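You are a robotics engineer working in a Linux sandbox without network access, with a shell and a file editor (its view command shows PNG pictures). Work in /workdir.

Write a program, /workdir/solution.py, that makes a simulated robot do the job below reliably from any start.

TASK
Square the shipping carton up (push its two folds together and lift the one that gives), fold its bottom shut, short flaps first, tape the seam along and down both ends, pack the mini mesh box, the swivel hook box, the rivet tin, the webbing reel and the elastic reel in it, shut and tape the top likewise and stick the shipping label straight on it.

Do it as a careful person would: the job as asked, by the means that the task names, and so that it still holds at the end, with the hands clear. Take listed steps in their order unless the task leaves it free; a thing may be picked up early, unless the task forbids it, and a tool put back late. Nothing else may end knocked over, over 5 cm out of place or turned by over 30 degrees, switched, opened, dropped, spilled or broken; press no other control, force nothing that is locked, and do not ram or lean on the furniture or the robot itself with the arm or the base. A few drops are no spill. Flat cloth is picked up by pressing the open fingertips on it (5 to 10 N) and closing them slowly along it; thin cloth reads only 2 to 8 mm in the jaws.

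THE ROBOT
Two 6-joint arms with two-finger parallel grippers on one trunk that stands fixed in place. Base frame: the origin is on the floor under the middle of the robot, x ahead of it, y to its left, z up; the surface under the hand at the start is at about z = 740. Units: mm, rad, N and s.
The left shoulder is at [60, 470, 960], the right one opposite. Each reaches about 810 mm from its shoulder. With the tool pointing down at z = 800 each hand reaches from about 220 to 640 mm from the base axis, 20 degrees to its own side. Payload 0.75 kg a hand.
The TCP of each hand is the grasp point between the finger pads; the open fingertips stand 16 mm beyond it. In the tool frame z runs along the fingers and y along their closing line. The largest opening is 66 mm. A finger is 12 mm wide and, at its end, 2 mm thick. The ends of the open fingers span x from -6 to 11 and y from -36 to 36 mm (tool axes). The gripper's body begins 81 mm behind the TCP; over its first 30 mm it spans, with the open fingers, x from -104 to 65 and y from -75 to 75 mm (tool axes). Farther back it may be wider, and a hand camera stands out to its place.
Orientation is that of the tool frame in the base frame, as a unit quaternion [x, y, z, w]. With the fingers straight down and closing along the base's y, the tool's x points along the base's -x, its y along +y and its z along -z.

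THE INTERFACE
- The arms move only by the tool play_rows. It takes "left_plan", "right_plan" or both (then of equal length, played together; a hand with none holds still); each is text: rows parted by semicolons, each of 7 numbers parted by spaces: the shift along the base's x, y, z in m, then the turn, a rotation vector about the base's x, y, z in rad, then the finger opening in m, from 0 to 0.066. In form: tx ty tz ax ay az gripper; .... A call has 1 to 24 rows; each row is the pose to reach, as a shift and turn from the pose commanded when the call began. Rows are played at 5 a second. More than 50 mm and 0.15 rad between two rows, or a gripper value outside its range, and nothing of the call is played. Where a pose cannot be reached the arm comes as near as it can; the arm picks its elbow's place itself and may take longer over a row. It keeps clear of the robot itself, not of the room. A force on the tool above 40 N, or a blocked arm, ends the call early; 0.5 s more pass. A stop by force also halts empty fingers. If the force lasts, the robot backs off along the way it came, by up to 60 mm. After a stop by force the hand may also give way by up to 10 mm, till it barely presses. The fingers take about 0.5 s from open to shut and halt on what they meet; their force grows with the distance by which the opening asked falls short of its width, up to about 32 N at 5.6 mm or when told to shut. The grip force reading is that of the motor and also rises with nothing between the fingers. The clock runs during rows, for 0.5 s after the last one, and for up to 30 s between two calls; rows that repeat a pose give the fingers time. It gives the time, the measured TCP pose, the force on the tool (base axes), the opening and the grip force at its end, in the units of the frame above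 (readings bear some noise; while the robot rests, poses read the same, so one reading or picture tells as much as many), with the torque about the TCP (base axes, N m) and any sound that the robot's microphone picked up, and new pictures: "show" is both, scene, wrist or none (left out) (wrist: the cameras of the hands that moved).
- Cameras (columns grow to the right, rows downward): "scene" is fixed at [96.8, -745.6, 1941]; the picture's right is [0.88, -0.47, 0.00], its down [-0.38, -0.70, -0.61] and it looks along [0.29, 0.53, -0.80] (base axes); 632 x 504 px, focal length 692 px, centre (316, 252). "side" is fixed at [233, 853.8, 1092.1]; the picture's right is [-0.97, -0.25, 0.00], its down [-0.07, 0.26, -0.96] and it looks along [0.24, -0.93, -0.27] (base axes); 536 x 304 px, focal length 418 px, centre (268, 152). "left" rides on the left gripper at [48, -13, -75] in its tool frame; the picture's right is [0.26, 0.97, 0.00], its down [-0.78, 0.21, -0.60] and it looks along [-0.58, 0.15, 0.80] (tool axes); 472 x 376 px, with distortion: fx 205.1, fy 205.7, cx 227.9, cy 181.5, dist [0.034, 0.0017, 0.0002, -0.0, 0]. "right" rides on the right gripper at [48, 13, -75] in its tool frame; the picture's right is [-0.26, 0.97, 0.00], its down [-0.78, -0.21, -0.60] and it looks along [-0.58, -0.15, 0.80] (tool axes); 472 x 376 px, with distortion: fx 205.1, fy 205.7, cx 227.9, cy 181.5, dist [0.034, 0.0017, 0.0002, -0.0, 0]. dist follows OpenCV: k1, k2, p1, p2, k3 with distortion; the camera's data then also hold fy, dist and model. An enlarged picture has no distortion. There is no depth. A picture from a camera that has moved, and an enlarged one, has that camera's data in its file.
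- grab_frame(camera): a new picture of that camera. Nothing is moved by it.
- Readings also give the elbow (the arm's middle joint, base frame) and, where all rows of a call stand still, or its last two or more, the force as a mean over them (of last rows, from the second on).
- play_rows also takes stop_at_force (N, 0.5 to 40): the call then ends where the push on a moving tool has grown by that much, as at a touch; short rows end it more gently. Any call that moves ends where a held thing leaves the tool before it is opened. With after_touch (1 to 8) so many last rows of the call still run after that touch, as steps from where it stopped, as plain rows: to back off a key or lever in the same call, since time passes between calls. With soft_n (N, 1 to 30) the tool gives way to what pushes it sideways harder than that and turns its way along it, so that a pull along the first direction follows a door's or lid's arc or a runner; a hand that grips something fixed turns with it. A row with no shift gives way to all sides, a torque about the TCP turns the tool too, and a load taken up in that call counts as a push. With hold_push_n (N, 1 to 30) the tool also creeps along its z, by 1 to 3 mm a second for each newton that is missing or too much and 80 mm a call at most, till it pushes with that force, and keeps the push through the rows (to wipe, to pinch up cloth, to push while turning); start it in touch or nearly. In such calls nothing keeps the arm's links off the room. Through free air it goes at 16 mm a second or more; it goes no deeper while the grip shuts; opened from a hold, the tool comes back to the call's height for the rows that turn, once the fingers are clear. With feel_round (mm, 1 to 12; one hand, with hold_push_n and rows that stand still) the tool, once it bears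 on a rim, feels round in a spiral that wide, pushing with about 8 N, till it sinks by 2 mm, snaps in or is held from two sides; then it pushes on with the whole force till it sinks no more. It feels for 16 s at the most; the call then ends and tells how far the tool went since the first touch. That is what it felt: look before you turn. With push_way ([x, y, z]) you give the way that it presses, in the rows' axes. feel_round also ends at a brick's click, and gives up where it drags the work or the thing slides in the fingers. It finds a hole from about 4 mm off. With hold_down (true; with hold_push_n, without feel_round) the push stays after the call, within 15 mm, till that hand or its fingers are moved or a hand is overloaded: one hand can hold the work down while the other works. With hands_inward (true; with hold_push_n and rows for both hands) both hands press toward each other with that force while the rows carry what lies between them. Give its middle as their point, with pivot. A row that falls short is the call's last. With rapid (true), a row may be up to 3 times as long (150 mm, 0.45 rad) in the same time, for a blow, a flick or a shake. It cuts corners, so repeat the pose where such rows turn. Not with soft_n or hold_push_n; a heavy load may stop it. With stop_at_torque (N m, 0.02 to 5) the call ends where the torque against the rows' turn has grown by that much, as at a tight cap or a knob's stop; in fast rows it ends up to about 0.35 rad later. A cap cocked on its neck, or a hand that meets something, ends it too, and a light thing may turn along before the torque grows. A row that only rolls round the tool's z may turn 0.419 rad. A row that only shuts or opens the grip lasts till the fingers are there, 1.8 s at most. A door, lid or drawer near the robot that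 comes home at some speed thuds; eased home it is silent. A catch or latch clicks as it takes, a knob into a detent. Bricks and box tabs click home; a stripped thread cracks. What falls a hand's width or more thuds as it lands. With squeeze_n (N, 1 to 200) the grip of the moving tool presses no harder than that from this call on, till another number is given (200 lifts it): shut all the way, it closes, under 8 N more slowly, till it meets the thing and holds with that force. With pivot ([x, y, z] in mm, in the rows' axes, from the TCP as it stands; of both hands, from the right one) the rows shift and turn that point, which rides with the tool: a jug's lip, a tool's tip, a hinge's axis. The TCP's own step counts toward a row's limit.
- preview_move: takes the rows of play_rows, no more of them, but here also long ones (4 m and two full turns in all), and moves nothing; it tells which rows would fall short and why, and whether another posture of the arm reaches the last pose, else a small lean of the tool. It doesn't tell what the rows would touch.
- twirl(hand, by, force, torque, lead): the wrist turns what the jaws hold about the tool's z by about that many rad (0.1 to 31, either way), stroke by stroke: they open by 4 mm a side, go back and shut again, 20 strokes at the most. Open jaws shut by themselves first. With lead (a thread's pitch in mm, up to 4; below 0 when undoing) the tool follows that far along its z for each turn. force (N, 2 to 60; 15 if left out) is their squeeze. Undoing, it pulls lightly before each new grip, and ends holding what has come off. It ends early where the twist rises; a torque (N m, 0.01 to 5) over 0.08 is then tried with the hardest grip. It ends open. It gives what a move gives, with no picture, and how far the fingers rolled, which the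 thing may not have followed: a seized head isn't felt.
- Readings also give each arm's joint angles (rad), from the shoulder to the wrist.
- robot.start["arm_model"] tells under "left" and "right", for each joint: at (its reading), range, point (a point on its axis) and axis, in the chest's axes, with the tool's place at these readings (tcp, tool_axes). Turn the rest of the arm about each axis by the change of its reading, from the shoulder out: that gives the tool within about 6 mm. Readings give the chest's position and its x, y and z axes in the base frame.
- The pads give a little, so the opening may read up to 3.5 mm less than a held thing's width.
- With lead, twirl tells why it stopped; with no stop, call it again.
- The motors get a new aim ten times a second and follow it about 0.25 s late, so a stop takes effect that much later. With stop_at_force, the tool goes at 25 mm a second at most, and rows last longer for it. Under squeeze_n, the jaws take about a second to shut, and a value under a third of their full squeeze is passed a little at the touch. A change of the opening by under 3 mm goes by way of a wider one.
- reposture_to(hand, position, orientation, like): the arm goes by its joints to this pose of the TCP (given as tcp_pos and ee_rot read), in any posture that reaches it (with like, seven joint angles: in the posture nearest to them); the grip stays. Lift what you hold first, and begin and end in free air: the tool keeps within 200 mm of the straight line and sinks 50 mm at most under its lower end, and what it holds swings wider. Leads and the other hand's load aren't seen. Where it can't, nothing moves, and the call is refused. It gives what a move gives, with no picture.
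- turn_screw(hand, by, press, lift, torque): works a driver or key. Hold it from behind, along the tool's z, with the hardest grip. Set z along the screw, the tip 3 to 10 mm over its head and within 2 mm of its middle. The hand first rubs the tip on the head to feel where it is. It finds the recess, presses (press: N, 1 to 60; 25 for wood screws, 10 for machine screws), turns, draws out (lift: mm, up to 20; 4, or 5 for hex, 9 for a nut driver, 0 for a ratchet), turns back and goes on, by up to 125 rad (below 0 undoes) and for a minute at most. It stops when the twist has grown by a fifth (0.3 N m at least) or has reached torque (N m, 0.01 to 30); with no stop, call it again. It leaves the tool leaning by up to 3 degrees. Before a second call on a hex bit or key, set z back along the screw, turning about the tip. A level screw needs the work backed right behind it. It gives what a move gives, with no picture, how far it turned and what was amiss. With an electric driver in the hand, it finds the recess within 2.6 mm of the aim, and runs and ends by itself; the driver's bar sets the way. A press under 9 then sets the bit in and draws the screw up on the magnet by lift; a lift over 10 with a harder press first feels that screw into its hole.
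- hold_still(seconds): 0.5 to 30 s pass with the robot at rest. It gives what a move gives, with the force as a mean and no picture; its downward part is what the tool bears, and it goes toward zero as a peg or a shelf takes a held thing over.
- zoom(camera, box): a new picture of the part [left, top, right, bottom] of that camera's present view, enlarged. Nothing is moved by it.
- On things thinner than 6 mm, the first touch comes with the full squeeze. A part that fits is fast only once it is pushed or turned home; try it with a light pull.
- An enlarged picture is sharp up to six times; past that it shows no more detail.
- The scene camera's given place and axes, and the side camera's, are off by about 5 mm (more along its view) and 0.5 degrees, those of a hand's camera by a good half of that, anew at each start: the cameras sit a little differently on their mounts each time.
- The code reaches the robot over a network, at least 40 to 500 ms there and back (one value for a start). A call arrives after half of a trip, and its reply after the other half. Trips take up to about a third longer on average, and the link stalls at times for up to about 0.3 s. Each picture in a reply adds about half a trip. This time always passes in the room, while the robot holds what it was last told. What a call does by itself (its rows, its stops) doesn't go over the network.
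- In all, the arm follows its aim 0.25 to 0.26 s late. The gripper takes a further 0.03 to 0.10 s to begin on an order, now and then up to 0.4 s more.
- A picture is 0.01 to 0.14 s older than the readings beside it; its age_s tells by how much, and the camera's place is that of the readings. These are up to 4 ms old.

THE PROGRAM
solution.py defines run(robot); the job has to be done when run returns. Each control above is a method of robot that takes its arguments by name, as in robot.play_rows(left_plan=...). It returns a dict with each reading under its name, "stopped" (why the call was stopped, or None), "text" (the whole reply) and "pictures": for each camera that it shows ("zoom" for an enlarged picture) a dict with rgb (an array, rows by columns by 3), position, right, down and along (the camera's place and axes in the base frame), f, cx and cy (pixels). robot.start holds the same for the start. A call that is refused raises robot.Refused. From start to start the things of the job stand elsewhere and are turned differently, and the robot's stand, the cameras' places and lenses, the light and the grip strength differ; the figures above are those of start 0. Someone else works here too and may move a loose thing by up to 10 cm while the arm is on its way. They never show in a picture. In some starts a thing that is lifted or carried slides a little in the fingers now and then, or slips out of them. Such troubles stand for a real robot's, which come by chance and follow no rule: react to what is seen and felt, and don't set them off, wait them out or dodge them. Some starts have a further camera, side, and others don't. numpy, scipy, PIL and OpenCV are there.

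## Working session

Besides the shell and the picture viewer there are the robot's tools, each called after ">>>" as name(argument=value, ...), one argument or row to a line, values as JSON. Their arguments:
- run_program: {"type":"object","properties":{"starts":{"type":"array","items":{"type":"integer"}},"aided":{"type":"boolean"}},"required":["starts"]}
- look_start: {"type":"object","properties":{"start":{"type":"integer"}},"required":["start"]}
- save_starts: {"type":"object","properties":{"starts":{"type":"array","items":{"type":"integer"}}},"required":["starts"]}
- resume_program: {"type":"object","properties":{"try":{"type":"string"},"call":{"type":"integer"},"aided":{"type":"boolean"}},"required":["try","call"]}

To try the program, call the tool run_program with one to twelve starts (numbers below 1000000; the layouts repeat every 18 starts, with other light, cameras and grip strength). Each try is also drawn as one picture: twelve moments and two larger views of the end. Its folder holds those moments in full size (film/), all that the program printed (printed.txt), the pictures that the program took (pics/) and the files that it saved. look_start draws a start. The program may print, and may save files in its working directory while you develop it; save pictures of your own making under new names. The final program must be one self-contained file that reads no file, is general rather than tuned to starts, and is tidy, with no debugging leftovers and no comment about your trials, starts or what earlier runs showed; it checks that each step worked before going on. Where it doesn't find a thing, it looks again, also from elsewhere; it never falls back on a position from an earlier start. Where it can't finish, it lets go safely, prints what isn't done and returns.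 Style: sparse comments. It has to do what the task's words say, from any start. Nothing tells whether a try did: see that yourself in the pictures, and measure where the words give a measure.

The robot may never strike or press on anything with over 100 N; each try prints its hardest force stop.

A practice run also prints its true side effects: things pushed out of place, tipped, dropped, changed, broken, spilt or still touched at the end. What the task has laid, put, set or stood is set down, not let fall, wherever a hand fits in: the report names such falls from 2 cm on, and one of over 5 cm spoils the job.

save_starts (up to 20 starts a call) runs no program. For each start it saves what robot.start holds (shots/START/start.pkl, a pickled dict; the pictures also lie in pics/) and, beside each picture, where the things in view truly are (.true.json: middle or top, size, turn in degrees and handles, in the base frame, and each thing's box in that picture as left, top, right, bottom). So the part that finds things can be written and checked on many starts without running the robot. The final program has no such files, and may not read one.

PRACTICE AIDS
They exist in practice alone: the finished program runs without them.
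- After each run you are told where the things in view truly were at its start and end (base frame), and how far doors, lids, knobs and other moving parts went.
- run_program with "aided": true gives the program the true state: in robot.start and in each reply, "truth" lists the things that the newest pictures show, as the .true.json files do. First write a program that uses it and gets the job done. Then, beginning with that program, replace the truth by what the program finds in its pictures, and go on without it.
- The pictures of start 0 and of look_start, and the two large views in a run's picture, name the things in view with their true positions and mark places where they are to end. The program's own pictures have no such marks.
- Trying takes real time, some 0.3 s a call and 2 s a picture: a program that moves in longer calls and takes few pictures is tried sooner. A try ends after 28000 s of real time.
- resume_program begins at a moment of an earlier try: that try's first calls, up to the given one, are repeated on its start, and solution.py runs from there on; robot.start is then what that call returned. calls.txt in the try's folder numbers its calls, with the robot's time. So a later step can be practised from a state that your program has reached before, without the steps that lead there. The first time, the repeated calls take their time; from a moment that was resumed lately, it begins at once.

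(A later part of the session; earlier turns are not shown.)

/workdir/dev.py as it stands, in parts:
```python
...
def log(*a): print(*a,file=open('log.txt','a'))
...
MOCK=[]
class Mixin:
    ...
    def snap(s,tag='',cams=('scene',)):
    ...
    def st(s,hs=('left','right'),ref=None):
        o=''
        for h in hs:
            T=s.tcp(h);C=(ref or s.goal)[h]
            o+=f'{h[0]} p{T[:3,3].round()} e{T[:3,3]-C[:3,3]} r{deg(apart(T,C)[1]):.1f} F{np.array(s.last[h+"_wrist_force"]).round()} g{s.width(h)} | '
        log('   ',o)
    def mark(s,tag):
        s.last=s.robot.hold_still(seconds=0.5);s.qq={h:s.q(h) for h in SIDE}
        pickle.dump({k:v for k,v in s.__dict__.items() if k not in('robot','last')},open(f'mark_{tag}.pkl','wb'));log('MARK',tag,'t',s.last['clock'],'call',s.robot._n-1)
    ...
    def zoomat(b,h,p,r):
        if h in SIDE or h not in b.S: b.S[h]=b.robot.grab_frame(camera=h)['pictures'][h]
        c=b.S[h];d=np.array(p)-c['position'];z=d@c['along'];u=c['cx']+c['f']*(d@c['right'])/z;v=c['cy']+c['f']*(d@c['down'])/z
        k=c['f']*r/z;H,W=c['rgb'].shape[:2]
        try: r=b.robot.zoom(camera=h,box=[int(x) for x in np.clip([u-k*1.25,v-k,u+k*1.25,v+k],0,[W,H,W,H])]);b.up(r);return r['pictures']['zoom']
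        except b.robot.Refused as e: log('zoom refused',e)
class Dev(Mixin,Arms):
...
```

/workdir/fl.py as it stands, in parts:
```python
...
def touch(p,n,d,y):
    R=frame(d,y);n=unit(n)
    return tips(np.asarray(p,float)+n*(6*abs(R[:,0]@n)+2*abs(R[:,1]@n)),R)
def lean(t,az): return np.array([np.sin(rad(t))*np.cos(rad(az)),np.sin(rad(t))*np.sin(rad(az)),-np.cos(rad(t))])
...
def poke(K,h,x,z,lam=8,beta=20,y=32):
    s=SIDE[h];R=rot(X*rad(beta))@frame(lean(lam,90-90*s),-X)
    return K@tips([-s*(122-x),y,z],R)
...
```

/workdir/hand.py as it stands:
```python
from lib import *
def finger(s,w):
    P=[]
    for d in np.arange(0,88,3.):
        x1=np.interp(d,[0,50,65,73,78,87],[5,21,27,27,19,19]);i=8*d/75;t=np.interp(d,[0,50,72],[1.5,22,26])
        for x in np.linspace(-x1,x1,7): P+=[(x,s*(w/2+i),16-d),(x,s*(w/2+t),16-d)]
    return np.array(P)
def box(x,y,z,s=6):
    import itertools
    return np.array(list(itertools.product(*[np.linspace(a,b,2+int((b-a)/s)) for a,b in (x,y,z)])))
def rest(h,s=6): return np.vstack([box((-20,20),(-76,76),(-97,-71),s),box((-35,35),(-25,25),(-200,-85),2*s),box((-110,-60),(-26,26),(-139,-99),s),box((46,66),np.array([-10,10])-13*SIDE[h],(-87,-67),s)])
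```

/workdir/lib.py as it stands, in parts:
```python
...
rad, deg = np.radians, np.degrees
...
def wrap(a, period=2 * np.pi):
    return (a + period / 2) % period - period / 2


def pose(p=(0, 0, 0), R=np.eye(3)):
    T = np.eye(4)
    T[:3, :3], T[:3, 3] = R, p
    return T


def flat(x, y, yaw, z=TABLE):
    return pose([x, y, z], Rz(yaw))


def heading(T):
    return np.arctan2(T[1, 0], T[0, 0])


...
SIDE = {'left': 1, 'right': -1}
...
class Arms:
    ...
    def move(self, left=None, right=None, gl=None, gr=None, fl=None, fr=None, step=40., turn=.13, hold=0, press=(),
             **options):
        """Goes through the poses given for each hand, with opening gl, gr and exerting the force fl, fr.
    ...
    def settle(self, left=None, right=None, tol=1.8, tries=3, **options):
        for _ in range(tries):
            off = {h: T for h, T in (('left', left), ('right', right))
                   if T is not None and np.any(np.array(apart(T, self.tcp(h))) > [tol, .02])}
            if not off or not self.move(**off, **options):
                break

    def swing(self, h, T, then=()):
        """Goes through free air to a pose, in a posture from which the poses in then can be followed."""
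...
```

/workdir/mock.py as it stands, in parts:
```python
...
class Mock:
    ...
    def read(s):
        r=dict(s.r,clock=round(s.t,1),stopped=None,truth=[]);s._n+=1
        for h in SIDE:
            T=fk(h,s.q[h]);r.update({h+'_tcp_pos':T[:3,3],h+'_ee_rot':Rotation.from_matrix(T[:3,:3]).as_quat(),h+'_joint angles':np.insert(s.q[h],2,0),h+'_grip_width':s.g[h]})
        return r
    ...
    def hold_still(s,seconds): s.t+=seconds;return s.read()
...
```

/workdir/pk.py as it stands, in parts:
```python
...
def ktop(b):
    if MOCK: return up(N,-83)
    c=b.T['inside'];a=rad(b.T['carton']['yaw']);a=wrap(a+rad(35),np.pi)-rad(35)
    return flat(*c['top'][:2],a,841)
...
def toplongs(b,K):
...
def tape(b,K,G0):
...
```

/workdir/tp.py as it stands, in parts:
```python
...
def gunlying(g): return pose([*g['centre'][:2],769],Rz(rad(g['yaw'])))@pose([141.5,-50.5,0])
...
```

```bash
cd /workdir && cat tp.py pk.py
```

```text
from fl import *
AL=40
def gunH(al=AL): return pose([-198,33.5,2],frame([np.sin(rad(al)),0,-np.cos(rad(al))],-Y))
def gunlying(g): return pose([*g['centre'][:2],769],Rz(rad(g['yaw'])))@pose([141.5,-50.5,0])
def tipped(G0,pitch,roll,yaw=0,lift=0):
    R=Rz(rad(yaw))@G0[:3,:3]@Ry(rad(pitch))@rot(X*rad(roll))
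    foot=apply(G0,[0,0,-29])+Z*(12*np.sqrt(1-R[2,2]**2)+lift)
    return pose(foot+29*R[:,2],R)
RAISE=[(0,0,0),(10,0,10),(20,0,20),(30,0,30),(40,0,40),(52,10,40),(62,30,40)]
def gunat(K,x,z,l,y=0):
    l=rad(l);return K@pose([x,y,z],np.column_stack([[np.sin(l),0,-np.cos(l)],[np.cos(l),0,np.sin(l)],-Y]))
def seeH(b,H,tag='',cams=('scene',)):
    b.snap(tag,cams)
    if MOCK or 'blue tape gun' not in b.now: return H
    G=gun_truth(b.T['blue tape gun'],(b.tcp('right')@inv(H))[:3,:3]);Hn=inv(G)@b.tcp('right');b.G=G
    log('   roller',G[:3,3],'inK',apply(inv(kframe(b)),G[:3,3]),'H',Hn[:3,3],'alpha %.0f'%deg(np.arctan2(Hn[0,2],-Hn[2,2])),'pry %.0f'%deg(Hn[1,2]),[n for n in b.now if 'tape' in n and 'gun' not in n]);b.st(['right'])
    return Hn
def fetchpath(K,G0):
    H=gunH();rows=[tipped(G0,p,r)@gunH(al) for p,r,al in RAISE]
    air=[shift(tipped(G0,68,60,0,60),[-50,0,0])@H,gunat(K,230,0,10)@H,gunat(K,170,-30,0)@H]
    return rows,air
def fetch(b,K,G0):
    H=gunH();rows,air=fetchpath(K,G0);T=rows[0]
    b.move(right=up(b.goal['right'],60))
    b.swing('right',up(T,120),rows+air)
    b.move(right=up(T,45),gr=60);b.settle(right=up(T,45));b.move(right=T,step=15);b.settle(right=T)
    b.move(gr=0,hold=6,press=both,squeeze_n=7)
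    b.carry('right',2.5,(0,0,10));b.move(right=rows[:5],step=15,turn=.08);seeH(b,H,'pivoted');b.move(gr=0,hold=3,squeeze_n=200)
    b.move(right=rows[5:],step=15,turn=.08);seeH(b,H,'rolled')
    b.carry('right',3.7,apply(inv(H),[-115,48,0]),inv(H)[:3,3]);b.move(right=air,step=20,turn=.1);b.settle(right=air[-1])
    return seeH(b,H,'air')
def look(b,K,x,z,r=90):
    b.zoomat('scene',apply(K,[x,0,z]),r)
def joints(b,h):
    q=b.q(h);w=np.r_[b.last[h+'_wrist_force'],np.array(b.last[h+'_moment'])*1000]
    log('      dq',(ik(h,b.cmd[h],q)-q)*1000,'model',b.sag(h,q,b.force[h])*1000,'Nm',(jacobian(h,q).T@w/1000).round(2).tolist())
class Stroke:
    def __init__(s,b,K,H): s.b,s.K,s.H=b,K,H
    def go(s,pts,tag=None,F=None,step=8,**k):
        """pts: (x,z,lean); F: (fx,fz)"""
        b=s.b;f=np.zeros(3) if F is None else s.K[:3,:3]@[F[0],0,F[1]]
        if F is not None: k.update(hold_push_n=float(norm(f)),push_way=list(unit(f)))
        ok=b.move(right=[gunat(s.K,*p)@s.H for p in pts],fr=f,step=step,turn=.06,**k)
        if tag:
            s.H=seeH(b,s.H,tag)
            if F is not None and not MOCK: log('      ',b.last['text'][:0],'tilt %.1f steer %.1f'%(deg(b.G[2,2]),deg(b.G[:3,2]@s.K[:3,0])))
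def arc(x,z,a0,a1,l0,l1,f0,f1,n=4):
    o=[]
    for t in np.linspace(0,1,n):
        a=rad(a0+t*(a1-a0));f=f0+t*(f1-f0);o.append((x+12*np.cos(a),z+12*np.sin(a),l0+t*(l1-l0),-f*np.cos(a),-f*np.sin(a)))
    return o
def beside(K,z=5): return K@touch([10,62,z],Z,lean(42,-70),Rz(rad(-70))@Y)
from tp import *
def laygun(b,K,G0,H):
    rows=[tipped(G0,p,r) for p,r,al in RAISE];al=deg(np.arctan2(H[0,2],-H[2,2]))
    at=lambda a:pose(H[:3,3],gunH(a)[:3,:3])
    b.move(right=[gunat(K,-150,60,25)@H,gunat(K,60,60,20)@H,gunat(K,230,40,15)@H,shift(tipped(G0,68,60,0,60),[-50,0,0])@H,tipped(G0,62,30,0,25)@H,tipped(G0,50,8,0,15)@H,tipped(G0,al,0,0,12)@H],step=30)
    b.settle(right=tipped(G0,al,0,0,12)@H);seeH(b,H,'above')
    b.carry('right',2.5,(0,0,10));b.move(right=tipped(G0,al,0,0,-2)@H,step=6,press=both);seeH(b,H,'foot')
    b.move(gr=0,hold=3,squeeze_n=7,press=both)
    b.move(right=[tipped(G0,a,0)@at(a) for a in np.linspace(al,0,5)],step=12,turn=.08,press=both);seeH(b,H,'flat')
    b.carry('right');b.move(gr=60,hold=3,squeeze_n=200);b.move(right=up(b.goal['right'],90));b.watch.append('blue tape gun');b.snap('laid');b.watch.pop()
N=flat(370,0,rad(-35),924)
def flip(b,K,K1=N,F=5):
    def at(a,z,out=0):
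        M=blend(K,K1,a/180)@pose([0,0,z-K[2,3]]);t=rad(np.interp(a,[0,90,180],[30,20,-35]))
        R=Ry(-rad(a))@frame([0,-np.cos(t),-np.sin(t)],-X)
        return dict(left=M@touch([0,89+out,0],Y,R[:,2],R[:,1]),right=M@touch([0,-89-out,0],-Y,lean(55,125),Rz(rad(125))@Y))
    path=[at(a,np.interp(a,[0,30,150,180],[854,925,925,822])) for a in range(0,181,15)];path.insert(1,at(0,875));path.insert(-1,at(180,850))
    for h in both: b.swing(h,at(0,960,50)[h],[at(0,854,20)[h]]+[p[h] for p in path])
    b.move(**at(0,854,20),gl=66,gr=0);b.settle(**at(0,854,20));b.st()
    y=K[:3,1];k=dict(fl=-F*y,fr=F*y,hold_push_n=F,hands_inward=True)
    b.move(**at(0,854,3),step=10)
    b.move(**at(0,854,0),hold=6,**k);b.st(ref=at(0,854));b.snap('pinched')
    for part in (path[1:4],path[4:9],path[9:]):
        b.move(**{h:[p[h] for p in part] for h in both},step=25,turn=.14,**k);b.st(ref=part[-1]);b.snap('turn',['scene','side'])
    b.move(**at(180,813),step=5,**k);b.st(ref=at(180,813));b.snap('down')
    b.move(**at(180,815,25),fl=0,fr=0,step=12);b.snap('rel')
    b.move(**at(180,970,50))
def ktop(b):
    if MOCK: return up(N,-83)
    c=b.T['inside'];a=rad(b.T['carton']['yaw']);a=wrap(a+rad(35),np.pi)-rad(35)
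    return flat(*c['top'][:2],a,841)
def flare(b,K,end=80):
    def at(h,a,r=70,o=0):
        s=SIDE[h];A=rad(a);n=np.array([0,-s*np.cos(A),np.sin(A)]);p=np.array([0,s*(87+r*np.sin(A)),4+r*np.cos(A)])+(2+o)*n
        return K@touch(p,n,lean(20*(s>0),0),s*Y)
    y=K[:3,1];L=lambda *A:[at('left',a) for a in A];R=lambda *A:[at('right',a) for a in A]
    hold=lambda r:at('right',0,r,-4)
    b.swing('right',hold(120),R(0,end));b.move(right=hold(100),gr=60);b.settle(right=hold(100));b.move(right=hold(15),step=15);b.move(gr=0,hold=4,press=both)
    b.swing('left',at('left',0,110,0),L(0,end));b.move(left=at('left',0,100,14),gl=0);b.settle(left=at('left',0,100,14))
    b.move(left=at('left',0,70,14),step=15);b.st();b.snap('in')
    b.move(left=L(0),step=6,fr=-4*Z,press=both);b.move(left=L(10,20),fl=6*y,fr=-5*y-4*Z,step=6,press=both);b.st();b.snap('20')
    b.move(left=L(40,60,end),fl=[2*y-2*Z,-2*Z+y,-2*Z],fr=-2*y-4*Z,step=8,press=both);b.st();b.snap('end');b.robot.hold_still(seconds=5)
    b.move(left=L(60,45),fl=0,fr=0,step=10,press=both);b.move(gr=60,hold=3);b.move(right=hold(105));b.snap('far')
    b.move(left=[at('left',45,70,12),at('left',0,10,12),at('left',0,-12,12),at('left',0,-12,2)],step=12,press=both)
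    b.move(right=at('right',0,105,14),gr=0,hold=2);b.move(right=at('right',0,70,14),step=15);b.snap('in')
    b.move(right=R(0),fl=-2*Z,step=6,press=both);b.move(right=R(10,20),fr=-6*y,fl=5*y-4*Z,step=6,press=both);b.st();b.snap('20')
    b.move(right=R(40,60,end),fr=[-2*y-2*Z,-2*Z-y,-2*Z],fl=2*y-4*Z,step=8,press=both);b.st();b.snap('end');b.robot.hold_still(seconds=5)
    b.move(right=R(60,45),fr=0,fl=0,step=10,press=both)
    b.move(left=[at('left',0,0,8),at('left',0,120,-20)],right=up(b.goal['right'],70));b.snap('flared')
ITEMS={'swivel hook box':(48,26,-26,-10,748,8,18),'rivet tin':(52,24,26,-10,748,8,17),'mini mesh box':(52,36,0,0,744,4,22),'webbing reel':(56,30,0,-31,780,8,20),'elastic reel':(52,42,0,31,780,0,20)}
def reachable(T,p,limit=560):
    """T rolled about the point p toward the left shoulder's side until the wrist is near enough"""
    for a in range(0,40,2):
        R=rot(T[:3,0]*rad(a));R=R if (R@T[:3,2]-T[:3,2])@(p-shoulder('left'))>0 else R.T
        M=pose(p+R@(T[:3,3]-p),R@T[:3,:3])
        if norm(back(M,200)[:3,3]-shoulder('left'))<limit: return M
    return M
def grasp(p,az,l):
    """tips at p, wrist cam toward azimuth az, leaning l away from it"""
    return tips(p,Rz(az)@frame(lean(l,180),-Y))
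def pack(b,K,name):
    w,ht,u,y,floor,l,depth=ITEMS[name];t=b.T[name];c=np.array([*t['centre'][:2],744+ht-depth]);home=np.arctan2(*(shoulder('left')-c)[1::-1])
    az=home+wrap(rad(t['yaw'])+(0 if 'box' in name else np.pi/4*0)-home,np.pi)
    T=grasp(c,az,l);high=lambda T,z:reachable(up(T,z),up(T,z)[:3,3])
    b.swing('left',high(T,110));b.move(left=up(T,45),gl=66);b.settle(left=up(T,45));b.move(left=T,step=15);b.settle(left=T)
    b.watch=[name];b.move(gl=0,hold=4,squeeze_n=20,press=both);b.st(['left'])
    def at(u,y,z,l=l):
        p=apply(K,[u,y,0])*[1,1,0]+Z*z;return reachable(grasp(p,heading(K)+np.pi/2,l),p)
    z=floor+ht-depth
    b.move(left=[up(T,50),high(T,190)]);b.snap('lifted');b.st(['left'])
    b.move(left=[at(-30,90,975),at(-5,y,935)]);b.move(left=at(u/2,y,860),step=20);b.snap('in',['scene','left']);b.move(left=at(u,y,z+14),step=15);b.settle(left=at(u,y,z+14))
    log('roll',deg(np.arcsin(b.goal['left'][2,1])))
    b.move(fl=-2*Z,hold=7,hold_push_n=2,push_way=[0,0,-1]);log('down',apply(b.tcp('left'),[0,0,16])[2]-z);b.snap('down',['scene','left'])
    b.move(gl=min(66,w+12),fl=0,hold=3);b.move(left=back(b.goal['left'],depth+14),step=12);b.snap('free',['scene','left'])
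    if u:
        s=np.sign(u);b.move(left=at(-s*16,y,floor+ht+14),gl=0,hold=2);b.move(left=at(-s*16,y,floor+10),step=12)
        b.move(left=at(s*20,y,floor+10),step=10);b.move(gl=66,hold=3);b.move(left=at(s*10,y,floor+50),step=15);b.snap('pushed',['scene','left'])
    b.move(left=[at(0,y,860),at(-5,y,935),at(-30,90,975)])
    if not MOCK: log('inK',apply(inv(K),b.T[name]['centre']))
def B(K,z): return K@touch([10,58,z],Z,lean(38,-80),Rz(rad(-80))@Y)
def toplongs(b,K):
    L=lambda *p:[onflap(K,'left',*x) for x in p];R=lambda *p:[onflap(K,'right',*x) for x in p];y=K[:3,1]
    r0,l0=shift(R((-45,66,30))[0],-28*y),shift(L((-45,64))[0],30*y)
    b.move(left=shift(up(b.goal['left'],30),70*y))
    b.swing('right',up(r0,90),[r0]+R((0,62,30),(90,62,30)));b.swing('left',up(l0,100),[l0]+L((0,64),(90,62))+[B(K,35),B(K,5)])
    b.move(left=l0,right=r0,gl=54,gr=0);b.settle(left=l0,right=r0)
    b.move(right=R(*[(a,64,30) for a in (-45,-20,0)]),step=12,press=both);b.snap('near0')
    b.move(right=R(*[(a,62,30) for a in (25,45,65,90)]),step=10,press=both);b.move(fr=-5*Z);b.st();b.snap('near')
    b.move(left=L(*[(a,64) for a in (-45,-20,0,20,40,55,72)],(90,62)),step=10,press=both);b.move(fl=-7*Z);b.st();b.snap('far')
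    b.move(right=back(b.goal['right'],100),fr=0);b.snap('hold');b.st();b.zoomat('scene',K[:3,3],200)
def tape(b,K,G0):
    S=Stroke(b,K,fetch(b,K,G0))
    S.go([(150,-40,0)],'near');S.go([(138,-40,0)])
    S.go([(136,-40,0)],None,(-4,0),hold=5)
    S.go([(136,-8,0)],'wall',(-4,0))
    S.go([(137,30,0),(108,32,0)]);S.go([(108,20,0)],'over')
    S.go([(108,17,0)],'touch',(0,-5),hold=5)
    S.go([(75,17,0)],None,(0,-5));S.go([(50,17,0)],'top',(0,-5))
    L=b.tcp('left');b.move(left=up(L,25),fl=0,step=15);b.move(left=[shift(up(L,35),55*K[:3,1]),B(K,35)]);b.move(left=B(K,8),step=10);b.move(fl=-10*Z,hold=6,hold_push_n=8,push_way=[0,0,-1],hold_down=True);b.st();b.snap('beside')
    S.go([(0,17,10)],None,(0,-5));S.go([(-55,17,25)],None,(0,-5));S.go([(-108,17,40)],'top',(0,-5))
    S.go([(-108,24,40),(-142,22,48),(-142,-15,48)],'off')
    S.go([(-136,-15,48)],'touch',(4,0),hold=5);S.go([(-136,-48,48)],'down',(4,0))
    S.go([(-136,-52,38),(-139,-52,28)],'tilt',(4,0));S.go([(-160,-50,28),(-175,40,35)],'away',step=15);b.zoomat('side',apply(K,[-130,0,-20]),70)
    b.move(left=[up(b.tcp('left'),20),shift(up(b.tcp('left'),70),70*K[:3,1])],fl=0)
    laygun(b,K,G0,S.H)
```

```bash
cd /workdir && cat pr2.sh last.sh cm.sh mock.py dv.py lay.py; cat build.py
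```

```text
./pr.sh | sed -E 's/(BBF|FBF|LBF|RBF)=90 //g; s/(LW|RW|BW)=[0-9]+ //g; s/roller \[[^]]*\] //; s/ +/ /g'
#!/bin/bash
# usage: last.sh glob n cols scale
cd /workdir; d=${D:-$(ls -d runs/* | tail -1)}; python3 mont.py v/a.png ${3:-3} ${4:-1} $(ls $d/pics/*.png | grep -v 000_ | grep -E "${1:-.}" | tail -${2:-9})
#!/bin/bash
# cm.sh run tag : copies the mark and prints the call number
cd /workdir; d=$(ls -d runs/$1*); cp $d/mark_$2.pkl resume.pkl; t=$(grep "MARK $2 " $d/log.txt | awk '{print $4}'); echo $d t=$t; grep hold_still $d/calls.txt | tail -8 | cut -c1-80
"""python3 mock.py [script] : dry run with an ideal robot; truth comes from script's fake(b,tag) if any"""
import sys,os,pickle,importlib.util,itertools
os.chdir('/workdir');sys.path.insert(0,'/workdir')
import dev
from lib import *
from scipy.spatial import cKDTree
import hand
HP={h:hand.rest(h,14) for h in SIDE}
def body(h,q,g):
    e,w,T=links(h,q)
    return apply(T,HP[h]),apply(T,np.vstack([hand.finger(s,g)[::5] for s in(1,-1)])),np.linspace(e,w,12)
class Mock:
    class Refused(Exception): pass
    def __init__(s,start):
        s.start=s.r=dict(start);s._n=0;s.q={h:np.delete(start[h+'_joint angles'],2) for h in SIDE};s.g={h:66 for h in SIDE};s.T={h:fk(h,s.q[h]) for h in SIDE};s.cmd=dict(s.T);s.t=start['clock'];s.start=s.read()
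    def read(s):
        r=dict(s.r,clock=round(s.t,1),stopped=None,truth=[]);s._n+=1
        for h in SIDE:
            T=fk(h,s.q[h]);r.update({h+'_tcp_pos':T[:3,3],h+'_ee_rot':Rotation.from_matrix(T[:3,:3]).as_quat(),h+'_joint angles':np.insert(s.q[h],2,0),h+'_grip_width':s.g[h]})
        return r
    def check(s,w):
        B={h:body(h,s.q[h],s.g[h]) for h in SIDE}
        d=min(cKDTree(np.vstack(B['left'][:2])).query(np.vstack(B['right'][:2]))[0].min(),cKDTree(B['left'][2]).query(np.vstack(B['right']))[0].min()-30,cKDTree(B['right'][2]).query(np.vstack(B['left']))[0].min()-30)
        w['hands']=min(w.get('hands',999),d)
        for h in SIDE:
            P=B[h][0];w[h[0]+'plat']=min(w.get(h[0]+'plat',999),np.maximum(P[:,0]-170,P[:,2]-833).min())
            w[h[0]+'low']=min(w.get(h[0]+'low',999),P[:,2].min()-786);w[h[0]+'ease']=min(w.get(h[0]+'ease',999),ease(h,s.q[h])*200)
    def warn(s,w):
        w={k:round(v) for k,v in w.items() if v<22}
        if w:
            import traceback;f=[x for x in traceback.extract_stack() if not x.filename.endswith(('lib.py','mock.py','dev.py'))][-1]
            print('  !',os.path.basename(f.filename),f.lineno,w)
    def play_rows(s,left_plan=None,right_plan=None,**k):
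        P={h:np.array([[float(x) for x in r.split()] for r in p.split(';')]) for h,p in (('left',left_plan),('right',right_plan)) if p};w={};c=dict(s.cmd)
        for i in range(len(list(P.values())[0])):
            for h,p in P.items():
                T=pose(c[h][:3,3]+p[i,:3]*1000,rot(p[i,3:6])@c[h][:3,:3]);q=ik(h,T,s.q[h]);s.cmd[h]=T;s.g[h]=p[i,6]*1000
                if q is None: print('  ! unreachable',h);continue
                f=friction(h,q);s.q[h]=np.clip(s.q[h],q-f,q+f)
            s.check(w);s.t+=.2
        s.t+=.8;s.warn(w);return s.read()
    def reposture_to(s,hand,position,orientation,like):
        T=pose(position,Rotation.from_quat(orientation).as_matrix());q=ik(hand,T,np.delete(like,2));q0=s.q[hand];w={}
        print('  reposture',hand,np.round(q-q0,1))
        for t in np.linspace(0,1,15): s.q[hand]=q0+t*(q-q0);s.check(w)
        s.cmd[hand]=T;s.t+=4;s.warn(w);return s.read()
    def hold_still(s,seconds): s.t+=seconds;return s.read()
    def grab_frame(s,camera): return s.read()
    def zoom(s,camera,box): return dict(s.read(),pictures={'zoom':None})
if __name__=='__main__':
    sp=importlib.util.spec_from_file_location('sol',sys.argv[1] if len(sys.argv)>1 else '/workdir/solution.py')
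    dev.log=lambda *a: print(*a) if 'Traceback' in str(a[0]) or 'File' in str(a[0]) or os.environ.get('V') else None
    dev.MOCK.append(1)
    m=importlib.util.module_from_spec(sp);sp.loader.exec_module(m)
    st=pickle.load(open('shots/13/start.pkl','rb'));os.chdir('/tmp')
    if not os.environ.get('FRESH'):
        d=pickle.load(open('/workdir/resume.pkl','rb'));st['clock']=50
        for h in SIDE: st[h+'_joint angles']=np.insert(d['qq'][h] if 'qq' in d else ik(h,d['goal'][h]),2,0)
    r=Mock(st);m.run(r);print('t',round(r.t),'calls',r._n)
import json,cv2,numpy as np,glob,pickle
def load(f):
    c=json.load(open(f.replace('.png','.json')))
    for k in ('position','right','down','along'): c[k]=np.array(c[k])
    c['rgb']=cv2.imread(f)[...,::-1].copy()
    return c
def proj(c,P):
    d=np.asarray(P,float)-c['position'];z=d@c['along'];x=d@c['right']/z;y=d@c['down']/z
    if c.get('dist') is not None:
        k=c['dist'];r=x*x+y*y;s=1+k[0]*r+k[1]*r*r
        x,y=x*s+2*k[2]*x*y+k[3]*(r+2*x*x),y*s+k[2]*(r+2*y*y)+2*k[3]*x*y
    return np.stack([c['cx']+c['f']*x,c['cy']+c.get('fy',c['f'])*y],-1)
def ortho(c,x0,x1,y0,y1,z,s=1.,grid=50):
    X,Y=np.meshgrid(np.arange(x0,x1,1/s),np.arange(y1,y0,-1/s))
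    uv=proj(c,np.stack([X,Y,X*0+z],-1)).astype(np.float32)
    im=cv2.remap(c['rgb'][...,::-1],uv[...,0]-.5,uv[...,1]-.5,cv2.INTER_CUBIC).copy()
    if grid:
        for x in range(int(np.ceil(x0/grid))*grid,int(x1),grid):
            u=int((x-x0)*s);cv2.line(im,(u,0),(u,9999),(0,200,0),1);cv2.putText(im,str(x),(u+2,12),0,.4,(0,255,255))
        for y in range(int(np.ceil(y0/grid))*grid,int(y1),grid):
            v=int((y1-y)*s);cv2.line(im,(0,v),(9999,v),(0,200,0),1);cv2.putText(im,str(y),(2,v-2),0,.4,(0,255,255))
    return im
import json,glob,numpy as np
def things(s):
    T={}
    for f in glob.glob(f'/workdir/shots/{s}/pics/*.true.json'):
        for t in json.load(open(f))['things']: T[t['name'].replace('shipping carton ','').replace('shipping ','')]=t
    return T
import glob,sys
src=''.join(open(f).read() for f in sorted(glob.glob('/workdir/src/*.py')))
open('/workdir/lib.py','w').write(src)
if len(sys.argv)>1: open('/workdir/solution.py','w').write(src)
```

>>> resume_program(
  try="065_start13",
  call=406,
  aided=true,
)

```text
start 13: the program ran to its end; ended at 574 s after 62 calls; force stops 0; side effects: order carton back top is still touched; picture: runs/066_start13/film.png
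truly, at the start (base frame, mm): shipping carton middle [465.0, 38.0, 742.0], turned -100.0 degrees; mini mesh box middle [406.0, 343.0, 762.0], turned 97.0 degrees; shipping carton inside top [421.0, 46.0, 828.0], turned -100.0 degrees; swivel hook box middle [496.0, 309.0, 757.0], turned 97.0 degrees; rivet tin middle [484.0, 410.0, 756.0], turned 97.0 degrees; webbing reel middle [583.0, 314.0, 759.0], turned 97.0 degrees; elastic reel middle [571.0, 413.0, 765.0], turned 97.0 degrees; shipping label middle [672.0, -316.0, 815.0], turned -122.0 degrees; picking tray middle [496.0, 354.0, 746.0], turned 97.0 degrees; shipping carton back bottom flap middle [342.0, -112.0, 752.0], turned to 0.0 degrees (shut 90.0, open 0.0); shipping carton front bottom flap middle [373.0, 55.0, 742.0], turned to 0.0 degrees (shut 90.0, open 0.0); shipping carton back wall middle [435.0, -129.0, 752.0], turned to 178.0 degrees (shut 90.0, open 0.0); shipping carton left bottom flap middle [383.0, 89.0, 749.0], turned to 0.0 degrees (shut 90.0, open 0.0); shipping carton left wall middle [471.0, 73.0, 749.0], turned to 2.0 degrees (shut 90.0, open 0.0); shipping carton left top flap middle [560.0, 57.0, 749.0], turned to 0.0 degrees (shut 90.0, open 0.0); shipping carton back top flap middle [527.0, -146.0, 752.0], turned to 0.0 degrees (shut 90.0, open 0.0)
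truly, at the end (base frame, mm): shipping carton middle [361.0, -38.0, 792.0], turned 163.0 degrees; mini mesh box middle [392.0, 40.0, 763.0], turned 73.0 degrees; swivel hook box middle [312.0, 47.0, 760.0], turned 83.0 degrees; rivet tin middle [470.0, 7.0, 759.0], turned 77.0 degrees; webbing reel middle [374.0, 11.0, 796.0], turned 73.0 degrees; elastic reel middle [401.0, 67.0, 803.0], turned 73.0 degrees; shipping label middle [672.0, -316.0, 815.0], turned -122.0 degrees; shipping carton back top flap middle [407.0, 132.0, 886.0], turned to -3.1 degrees (shut 90.0, open 0.0); shipping carton front top flap middle [355.0, -56.0, 882.0], turned to -25.9 degrees (shut 90.0, open 0.0); shipping carton left top flap middle [493.0, 13.0, 882.0], turned to 10.2 degrees (shut 90.0, open 0.0); shipping carton back wall middle [407.0, 130.0, 792.0], turned to 91.6 degrees (shut 90.0, open 0.0); shipping carton right top flap middle [308.0, 70.0, 844.0], turned to 83.9 degrees (shut 90.0, open 0.0); shipping carton left wall middle [500.0, 11.0, 792.0], turned to 88.4 degrees (shut 90.0, open 0.0); shipping carton back bottom flap middle [394.0, 89.0, 742.0], turned to 90.0 degrees (shut 90.0, open 0.0); shipping carton left bottom flap middle [459.0, 22.0, 745.0], turned to 89.7 degrees (shut 90.0, open 0.0); shipping carton right wall middle [267.0, 82.0, 792.0], turned to 88.4 degrees (shut 90.0, open 0.0)
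truly, parts that move: shipping carton back bottom flap turns from 90 (shut) to 0 (open) degrees: 0 at the start, 0 to 90.1 on the way, 90 at the end; shipping carton front bottom flap turns from 90 (shut) to 0 (open) degrees: 0 at the start, 0 to 90 on the way, 90 at the end; shipping carton back wall turns from 90 (shut) to 0 (open) degrees: 178 at the start, 91.6 to 178 on the way, 91.6 at the end; shipping carton left bottom flap turns from 90 (shut) to 0 (open) degrees: 0 at the start, 0 to 89.8 on the way, 89.7 at the end; shipping carton left wall turns from 90 (shut) to 0 (open) degrees: 2 at the start, 2 to 88.4 on the way, 88.4 at the end; shipping carton left top flap turns from 90 (shut) to 0 (open) degrees: 0 at the start, 0 to 22.9 on the way, 10.2 at the end; shipping carton back top flap turns from 90 (shut) to 0 (open) degrees: 0 at the start, -40.4 to 1.7 on the way, -3.1 at the end; shipping carton front top flap turns from 90 (shut) to 0 (open) degrees: -42.8 at the start, -42.8 to -17.7 on the way, -25.9 at the end
```

```bash
cd /workdir && cat pr.sh; ./pr2.sh; ls runs/066_start13/pics | tail -30
```

```text
#!/bin/bash
cd /workdir; d=$(ls -d runs/* | tail -1); echo $d; cat $d/log.txt | cut -c1-${W:-260} | tail -${N:-60}
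runs/066_start13
resumed
[] t=488.1 BTF=-40 carton[328 -78 792]y149.0t90 elastic reel[394 14 803]y59.0t4 FTF=-43 mini mesh box[378 -10 763]y59.0t4 rivet tin[446 -60 759]y64.0t0 swivel hook box[302 16 760]y69.0t0 webbing reel[509 316 759]y98.0t0 
[373. -3. 841.] -30.999999999999993
 l p[508. 317. 768.] e[-0.3 0.4 -1.5] r0.3 F[1. 1. 5.] g51.7 | 
[lifted] t=496.4 BTF=-40 FTF=-43 webbing reel[512 317 951]y97.0t0 
 l p[512. 320. 960.] e[0. 0. 0.] r0.0 F[ 1. 0. -3.] g51.7 | 
[in] t=500.7 BTF=-40 FTF=-43 webbing reel[356 -33 869]y60.0t6 
roll 3.5994326223692124
down 1.673317135843945
[down] t=506.0 FTF=-43 webbing reel[354 -35 799]y59.0t3 
[free] t=508.7 FTF=-43 webbing reel[354 -34 796]y59.0t4 
inK [ -0.3 -36.4 -45. ]
[packed] t=510.8 BTF=-40 carton[328 -78 792]y149.0t90 elastic reel[394 14 803]y58.0t4 FTF=-43 mini mesh box[378 -10 763]y59.0t4 rivet tin[446 -60 759]y64.0t0 swivel hook box[302 16 760]y69.0t0 webbing reel[354 -34 796]y59.0t4 
MARK packed t 512.0 call 27
 l p[306. 70. 811.] e[-0. 2.2 5.4] r0.7 F[ 1. -3. 6.] g0.0 | r p[482. -35. 857.] e[ 22.8 -11. 37.3] r5.1 F[ 0. -9. 37.] g0.0 | 
[short] t=529.5 carton[318 -58 792]y148.0t90 elastic reel[386 32 802]y57.0t4 LTF=22 RTF=139 webbing reel[345 -15 796]y58.0t4 
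[rest] t=543.5 BTF=-40 carton[291 -45 792]y146.0t90 elastic reel[361 44 803]y56.0t4 FTF=-43 LTF=11 RTF=84 webbing reel[319 -2 796]y56.0t4 
[rest] t=545.1 BTF=-40 carton[291 -45 792]y146.0t90 elastic reel[361 44 803]y56.0t4 FTF=-43 LTF=10 RTF=84 webbing reel[319 -2 796]y56.0t4 
MARK sh t 546.3 call 41
[near0] t=561.1 BTF=-36 carton[315 -41 792]y153.0t90 FTF=-22 LTF=10 RTF=84 
 l p[423. 134. 901.] e[2.9 2.8 2. ] r0.5 F[ 2. 0. -3.] g53.8 | r p[383. -53. 854.] e[ 1.4 -3.3 -9.2] r1.0 F[-3. -2. 2.] g0.0 | 
[near] t=565.2 BTF=-13 carton[361 -23 792]y164.0t90 FTF=-22 LTF=10 RTF=84 
STOP 568.8 stopped in row 15 (left hand): the arm was blocked (hand on something outside); the commanded pose is now the measured o
 l p[427. 110. 917.] e[-0.9 4.9 -5.2] r1.0 F[2. 1. 0.] g54.7 | r p[390. -61. 851.] e[-0.1 0. 0. ] r0.0 F[-1. -1. 0.] g0.0 | 
[far] t=570.0 BTF=2 carton[367 -28 792]y165.0t87 FTF=-19 LTF=10 RTF=84 
[hold] t=571.2 BTF=-3 carton[361 -38 792]y163.0t90 FTF=-26 LTF=10 RTF=84 
 l p[426. 109. 916.] e[-2.1 4. -5.9] r1.0 F[1. 0. 1.] g54.3 | r p[ 368. -122. 927.] e[0. 0. 0.] r0.0 F[ 4. 4. -2.] g0.0 | 
MARK lo t 572.5 call 60
[] t=572.5 BTF=-3 carton[361 -38 792]y163.0t90 FTF=-26 LTF=10 RTF=84 
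{'name': 'shipping carton inside', 'top': [386.0, 46.0, 748.0], 'size': [228.0, 158.0], 'yaw': 163.0} {'name': 'shipping carton', 'centre': [361.0, -38.0, 792.0], 'size': [240.0, 101.0, 4.0], 'yaw': 163.0, 'tilt': 90, 'foot_top_z': [742.0, 843.0]}
Traceback (most recent call last):
 File "/workdir/dev.py", line 49, in run
 try: f(robot)
 ~^^^^^^^
 File "solution.py", line 12, in run
 tape(b,K,gunlying(dict(centre=[435,-379],yaw=-5)));b.zoomat('scene',K[:3,3],200);b.mark('taped')
 ~~~~^^^^^^^^^^^^^^^^^^^^^^^^^^^^^^^^^^^^^^^^^^^^^^
 File "/workdir/pk.py", line 92, in tape
 S=Stroke(b,K,fetch(b,K,G0))
 ~~~~~^^^^^^^^
 File "/workdir/tp.py", line 25, in fetch
 b.swing('right',up(T,120),rows+air)
 ~~~~~~~^^^^^^^^^^^^^^^^^^^^^^^^^^^^
 File "/workdir/lib.py", line 304, in swing
 raise Failed('the %s hand cannot reach %s' % (h, T[:3, 3].round()))
lib.Failed: the right hand cannot reach [ 377. -391. 891.]

479_scene.json
479_scene.png
480_left.json
480_left.png
483_scene.json
483_scene.png
484_left.json
484_left.png
486_scene.json
486_scene.png
487_left.json
487_left.png
496_scene.json
496_scene.png
499_scene.json
499_scene.png
501_scene.json
501_scene.png
511_scene.json
511_scene.png
514_scene.json
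514_scene.png
517_scene.json
517_scene.png
519_scene.json
519_scene.png
520_zoom.json
520_zoom.png
522_left.json
522_left.png
```

View /workdir/runs/066_start13/film.png

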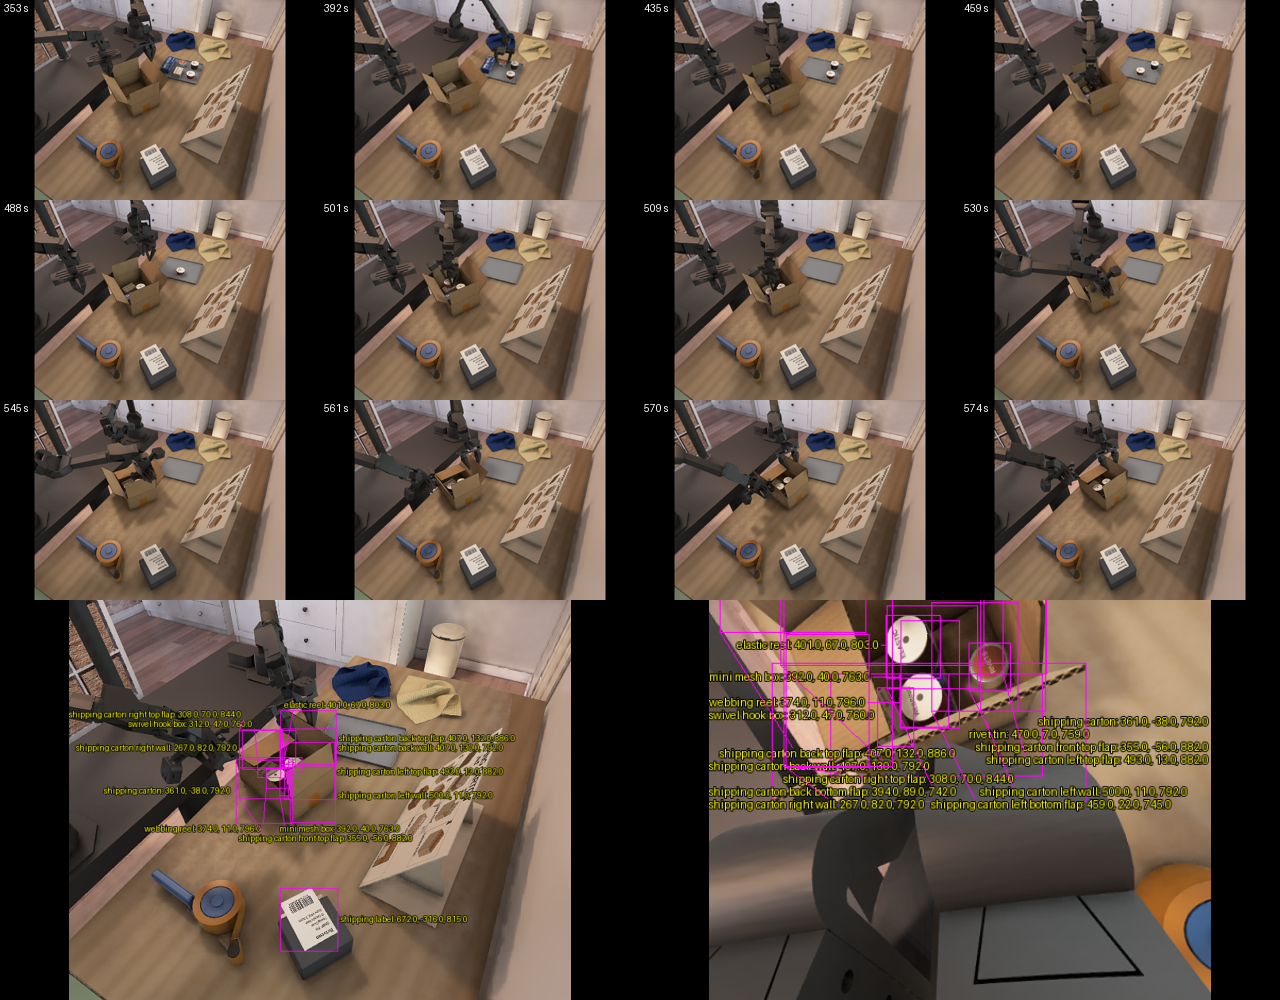

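```bash
cd /workdir && python3 - <<'E'
import cv2
ims=[cv2.imread(f'runs/066_start13/pics/{n}_scene.png')[120:330,170:450] for n in (487-1,496,499,501)]
import numpy as np
ims=[cv2.resize(i,None,fx=2.2,fy=2.2,interpolation=cv2.INTER_CUBIC) for i in ims]
cv2.imwrite('v/a.png',np.vstack([np.hstack(ims[:2]),np.hstack(ims[2:])]))
E
sed -n '430,445p' runs/066_start13/calls.txt | cut -c1-200
```

```text
430 510.8 s play_rows
431 510.9 s grab_frame
432 511.0 s grab_frame
433 512.0 s hold_still
434 517.5 s play_rows
435 520.5 s play_rows
436 521.7 s play_rows
437 522.6 s play_rows
438 523.3 s play_rows
439 524.3 s play_rows
440 529.5 s play_rows
441 529.5 s grab_frame
442 540.1 s hold_still
443 543.5 s play_rows
444 543.5 s grab_frame
445 545.1 s play_rows
```

View /workdir/v/a.png

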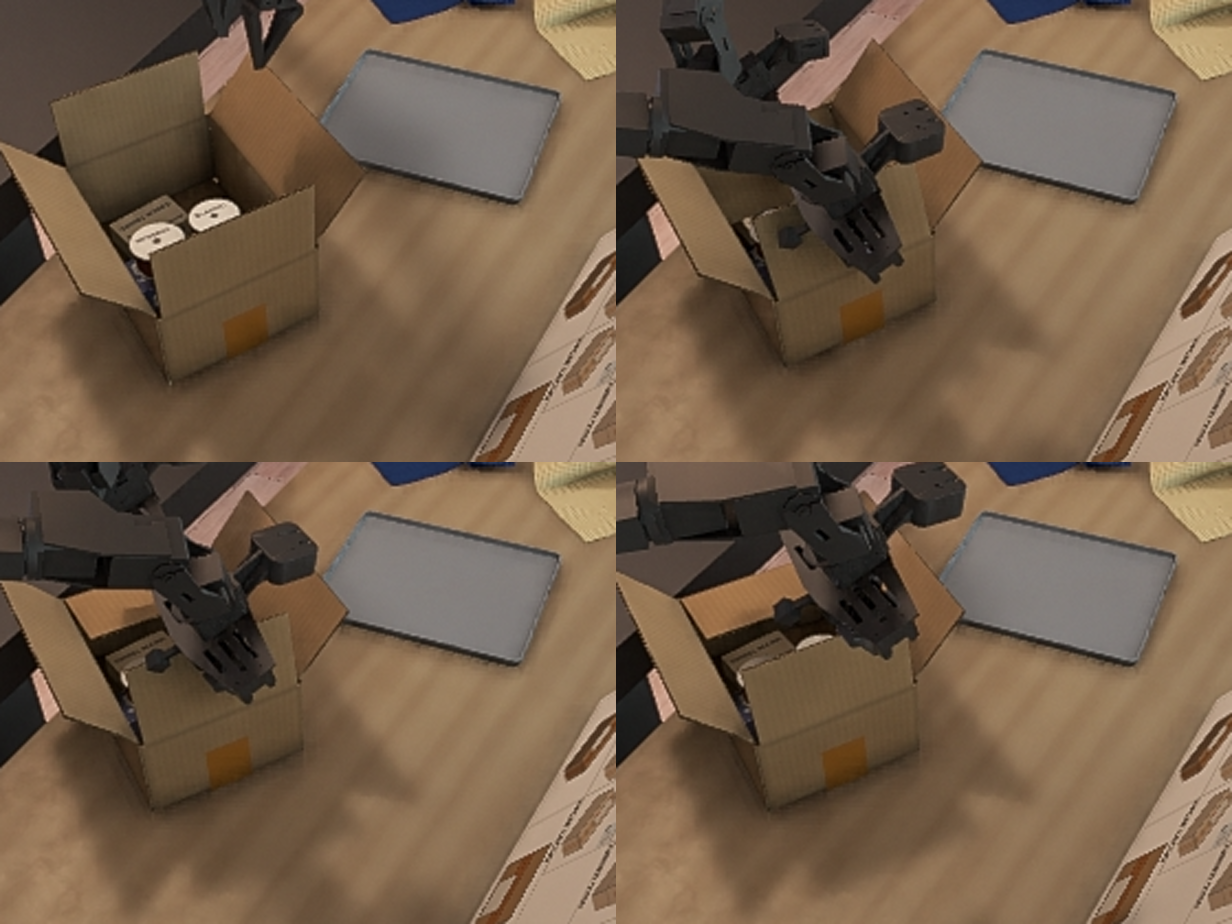

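```bash
cd /workdir && cat >> pk.py <<'E'
def shorts2(b,K,deep=dict(left=(30,-50),right=(40,-36))):
    P=lambda h,*pts:[poke(K,h,x,z,y=y) for x,z,y in pts]
    wall=lambda h,x,z=-14:poke(K,h,x,z,lam=42,beta=0,y=0)
    crack=((-6,70,5),(18,66,5),(40,54,5));fold=((38,52,15),(42,24,28),(38,0,32))
    b.swing('left',wall('left',-35,110),[wall('left',-4)]+P('left',*crack,*fold));b.swing('right',P('right',(-30,102,5))[0],P('right',*crack,*fold)+[wall('right',-4)])
    b.move(left=wall('left',-22),right=P('right',(-30,70,5)),gl=0,gr=0);b.settle(left=wall('left',-22),right=P('right',(-30,70,5))[0])
    b.move(left=wall('left',-4),right=P('right',crack[0]),step=10,press=both)
    b.move(right=P('right',*crack),step=10,press=both);b.st();b.snap('crackR')
    b.move(right=P('right',crack[1],(-15,70,5))+[wall('right',-25,50),wall('right',-22)],left=[wall('left',-4),wall('left',-22),wall('left',-25,50)]+P('left',(-25,70,5)),step=25)
    b.move(right=wall('right',-4),left=P('left',crack[0]),step=10,press=both)
    b.move(left=P('left',*crack),step=10,press=both);b.st();b.snap('crackL')
    b.move(right=[wall('right',-20),wall('right',-22,50)]+P('right',(-10,68,5)),left=P('left',crack[1]),step=25,press=both)
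    b.move(**{h:P(h,crack[1],*fold,(*deep[h],32)) for h in both},step=10,press=both);b.st();b.snap('short');b.robot.hold_still(seconds=10)
    b.move(**{h:[poke(K,h,42,0),poke(K,h,42,30)] for h in both},step=6);b.snap('rest')
    b.move(**{h:[poke(K,h,42,60),poke(K,h,0,110)] for h in both},step=30);b.snap('rest')
E
cat > solution.py <<'E'
import sys
sys.path.insert(0,'/workdir')
from pk import *
def kwall(b,K):
    if MOCK: return K
    c=b.T['carton'];return flat(*c['centre'][:2],wrap(rad(c['yaw']+35),np.pi)-rad(35),841)@pose([0,87,0])
@guard
def run(robot):
    b=Dev(robot);b.snap('',['left','scene'])
    K=ktop(b);log(K[:3,3],deg(heading(K)))
    b.watch=['carton','elastic reel','webbing reel'];shorts2(b,K);b.mark('sh');b.watch=['carton']
    if not MOCK and min(b.T[n+' top flap']['now'] for n in both)<78: return
    K=kwall(b,K);toplongs(b,K);b.mark('lo')
    if not MOCK and min(b.T[n+' top flap']['now'] for n in ('front','back'))<70: return
    K=kwall(b,K)
    tape(b,K,gunlying(dict(centre=[435,-379],yaw=-5)));b.zoomat('scene',K[:3,3],200);b.mark('taped')
E
./cm.sh 066 packed; python3 mock.py
```

```text
runs/066_start13 t=512.0
255 327.7 s hold_still
269 349.8 s hold_still
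273 354.2 s hold_still
406 488.1 s hold_still
433 512.0 s hold_still
442 540.1 s hold_still
447 546.3 s hold_still
466 572.5 s hold_still
  reposture left [ 0.6 -0.6  1.1  2.1 -2.2  1.1]
  ! pk.py 110 {'lease': -25}
Traceback (most recent call last):
  File "/workdir/dev.py", line 49, in run
    try: f(robot)
         ~^^^^^^^
  File "/workdir/solution.py", line 11, in run
    b.watch=['carton','elastic reel','webbing reel'];shorts2(b,K);b.mark('sh');b.watch=['carton']
                                                     ~~~~~~~^^^^^
  File "/workdir/pk.py", line 110, in shorts2
    b.swing('left',wall('left',-35,110),[wall('left',-4)]+P('left',*crack,*fold));b.swing('right',P('right',(-30,102,5))[0],P('right',*crack,*fold)+[wall('right',-4)])
                                                                                  ~~~~~~~^^^^^^^^^^^^^^^^^^^^^^^^^^^^^^^^^^^^^^^^^^^^^^^^^^^^^^^^^^^^^^^^^^^^^^^^^^^^^^
  File "/workdir/lib.py", line 304, in swing
    raise Failed('the %s hand cannot reach %s' % (h, T[:3, 3].round()))
lib.Failed: the right hand cannot reach [496. -89. 958.]

t 54 calls 4
```

```bash
cd /workdir && python3 - <<'E'
s=open('pk.py').read();s=s[:s.index('def shorts2')]+'''def shorts2(b,K,deep=dict(left=(30,-50),right=(40,-36))):
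    P=lambda h,*pts:[poke(K,h,x,z,y=y) for x,z,y in pts]
    wall=lambda h,o,z=-16:K@touch([-SIDE[h]*(124+o),0,z],-SIDE[h]*X,lean(50,0) if h=='left' else lean(14,180),-SIDE[h]*Y*-1)
    fold=((-6,70,10),(18,66,10),(38,52,15),(42,24,28),(38,0,32))
    for h,o in (('right','left'),('left','right')):
        b.swing(o,wall(o,25,70),[wall(o,0)]);b.swing(h,P(h,(-30,102,10))[0],P(h,*fold))
        b.move(**{o:wall(o,20),h:P(h,(-30,70,10)),'g'+o[0]:60,'g'+h[0]:0});b.settle(**{o:wall(o,20),h:P(h,(-30,70,10))[0]})
        b.move(**{o:wall(o,0),h:P(h,fold[0])},step=10,press=both)
        b.move(**{h:P(h,*fold[1:3])},step=10,press=both);b.st();b.snap('crack')
        b.move(**{h:P(h,*fold[3:],(*deep[h],32))},step=10,press=both);b.st();b.snap('short');b.robot.hold_still(seconds=10)
        b.move(**{h:[poke(K,h,42,0),poke(K,h,42,30)]},step=6)
        b.move(**{h:[poke(K,h,42,60),poke(K,h,0,110)],o:[wall(o,20),wall(o,25,90)]},step=30);b.snap('rest')
'''
open('pk.py','w').write(s)
E
python3 mock.py
```

```text
  ! pk.py 112 {'lplat': -5}
  ! pk.py 113 {'lplat': -5}
  ! pk.py 114 {'lplat': -5}
  ! pk.py 115 {'lplat': -5}
  ! pk.py 116 {'lplat': -5}
  ! pk.py 117 {'lplat': -5}
Traceback (most recent call last):
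  File "/workdir/dev.py", line 49, in run
    try: f(robot)
         ~^^^^^^^
  File "/workdir/solution.py", line 11, in run
    b.watch=['carton','elastic reel','webbing reel'];shorts2(b,K);b.mark('sh');b.watch=['carton']
                                                     ~~~~~~~^^^^^
  File "/workdir/pk.py", line 111, in shorts2
    b.swing(o,wall(o,25,70),[wall(o,0)]);b.swing(h,P(h,(-30,102,10))[0],P(h,*fold))
    ~~~~~~~^^^^^^^^^^^^^^^^^^^^^^^^^^^^^
  File "/workdir/lib.py", line 304, in swing
    raise Failed('the %s hand cannot reach %s' % (h, T[:3, 3].round()))
lib.Failed: the right hand cannot reach [500. -91. 927.]

t 79 calls 15
```

```bash
cd /workdir && python3 - <<'E'
s=open('pk.py').read()
s=s.replace("wall=lambda h,o,z=-16:K@touch([-SIDE[h]*(124+o),0,z],-SIDE[h]*X,lean(50,0) if h=='left' else lean(14,180),-SIDE[h]*Y*-1)","wall=lambda h,o,z=-16:K@touch([-124-o,0,z],-X,lean(33,0),Y) if h=='left' else poke(K,h,-10-o,z,y=10)").replace("'g'+o[0]:60,'g'+h[0]:0","'g'+o[0]:60*(o=='left'),'g'+h[0]:0").replace("wall(o,25,70),[wall(o,0)]","wall(o,25,60),[wall(o,0)]").replace("wall(o,25,90)]},step=30)","wall(o,25,60)]},step=30)")
open('pk.py','w').write(s)
E
python3 mock.py
```

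```text
  ! pk.py 86 {'rease': 15}
  ! pk.py 87 {'rease': 14}
  ! pk.py 88 {'rease': 14}
  ! pk.py 88 {'rease': 14}
  ! pk.py 89 {'hands': 16, 'rease': 14}
  ! pk.py 89 {'hands': 17, 'rease': 14}
  ! pk.py 90 {'rease': 21}
  reposture right [-0.6  0.1  0.1 -0.5  0.5 -5.4]
t 232 calls 108
```

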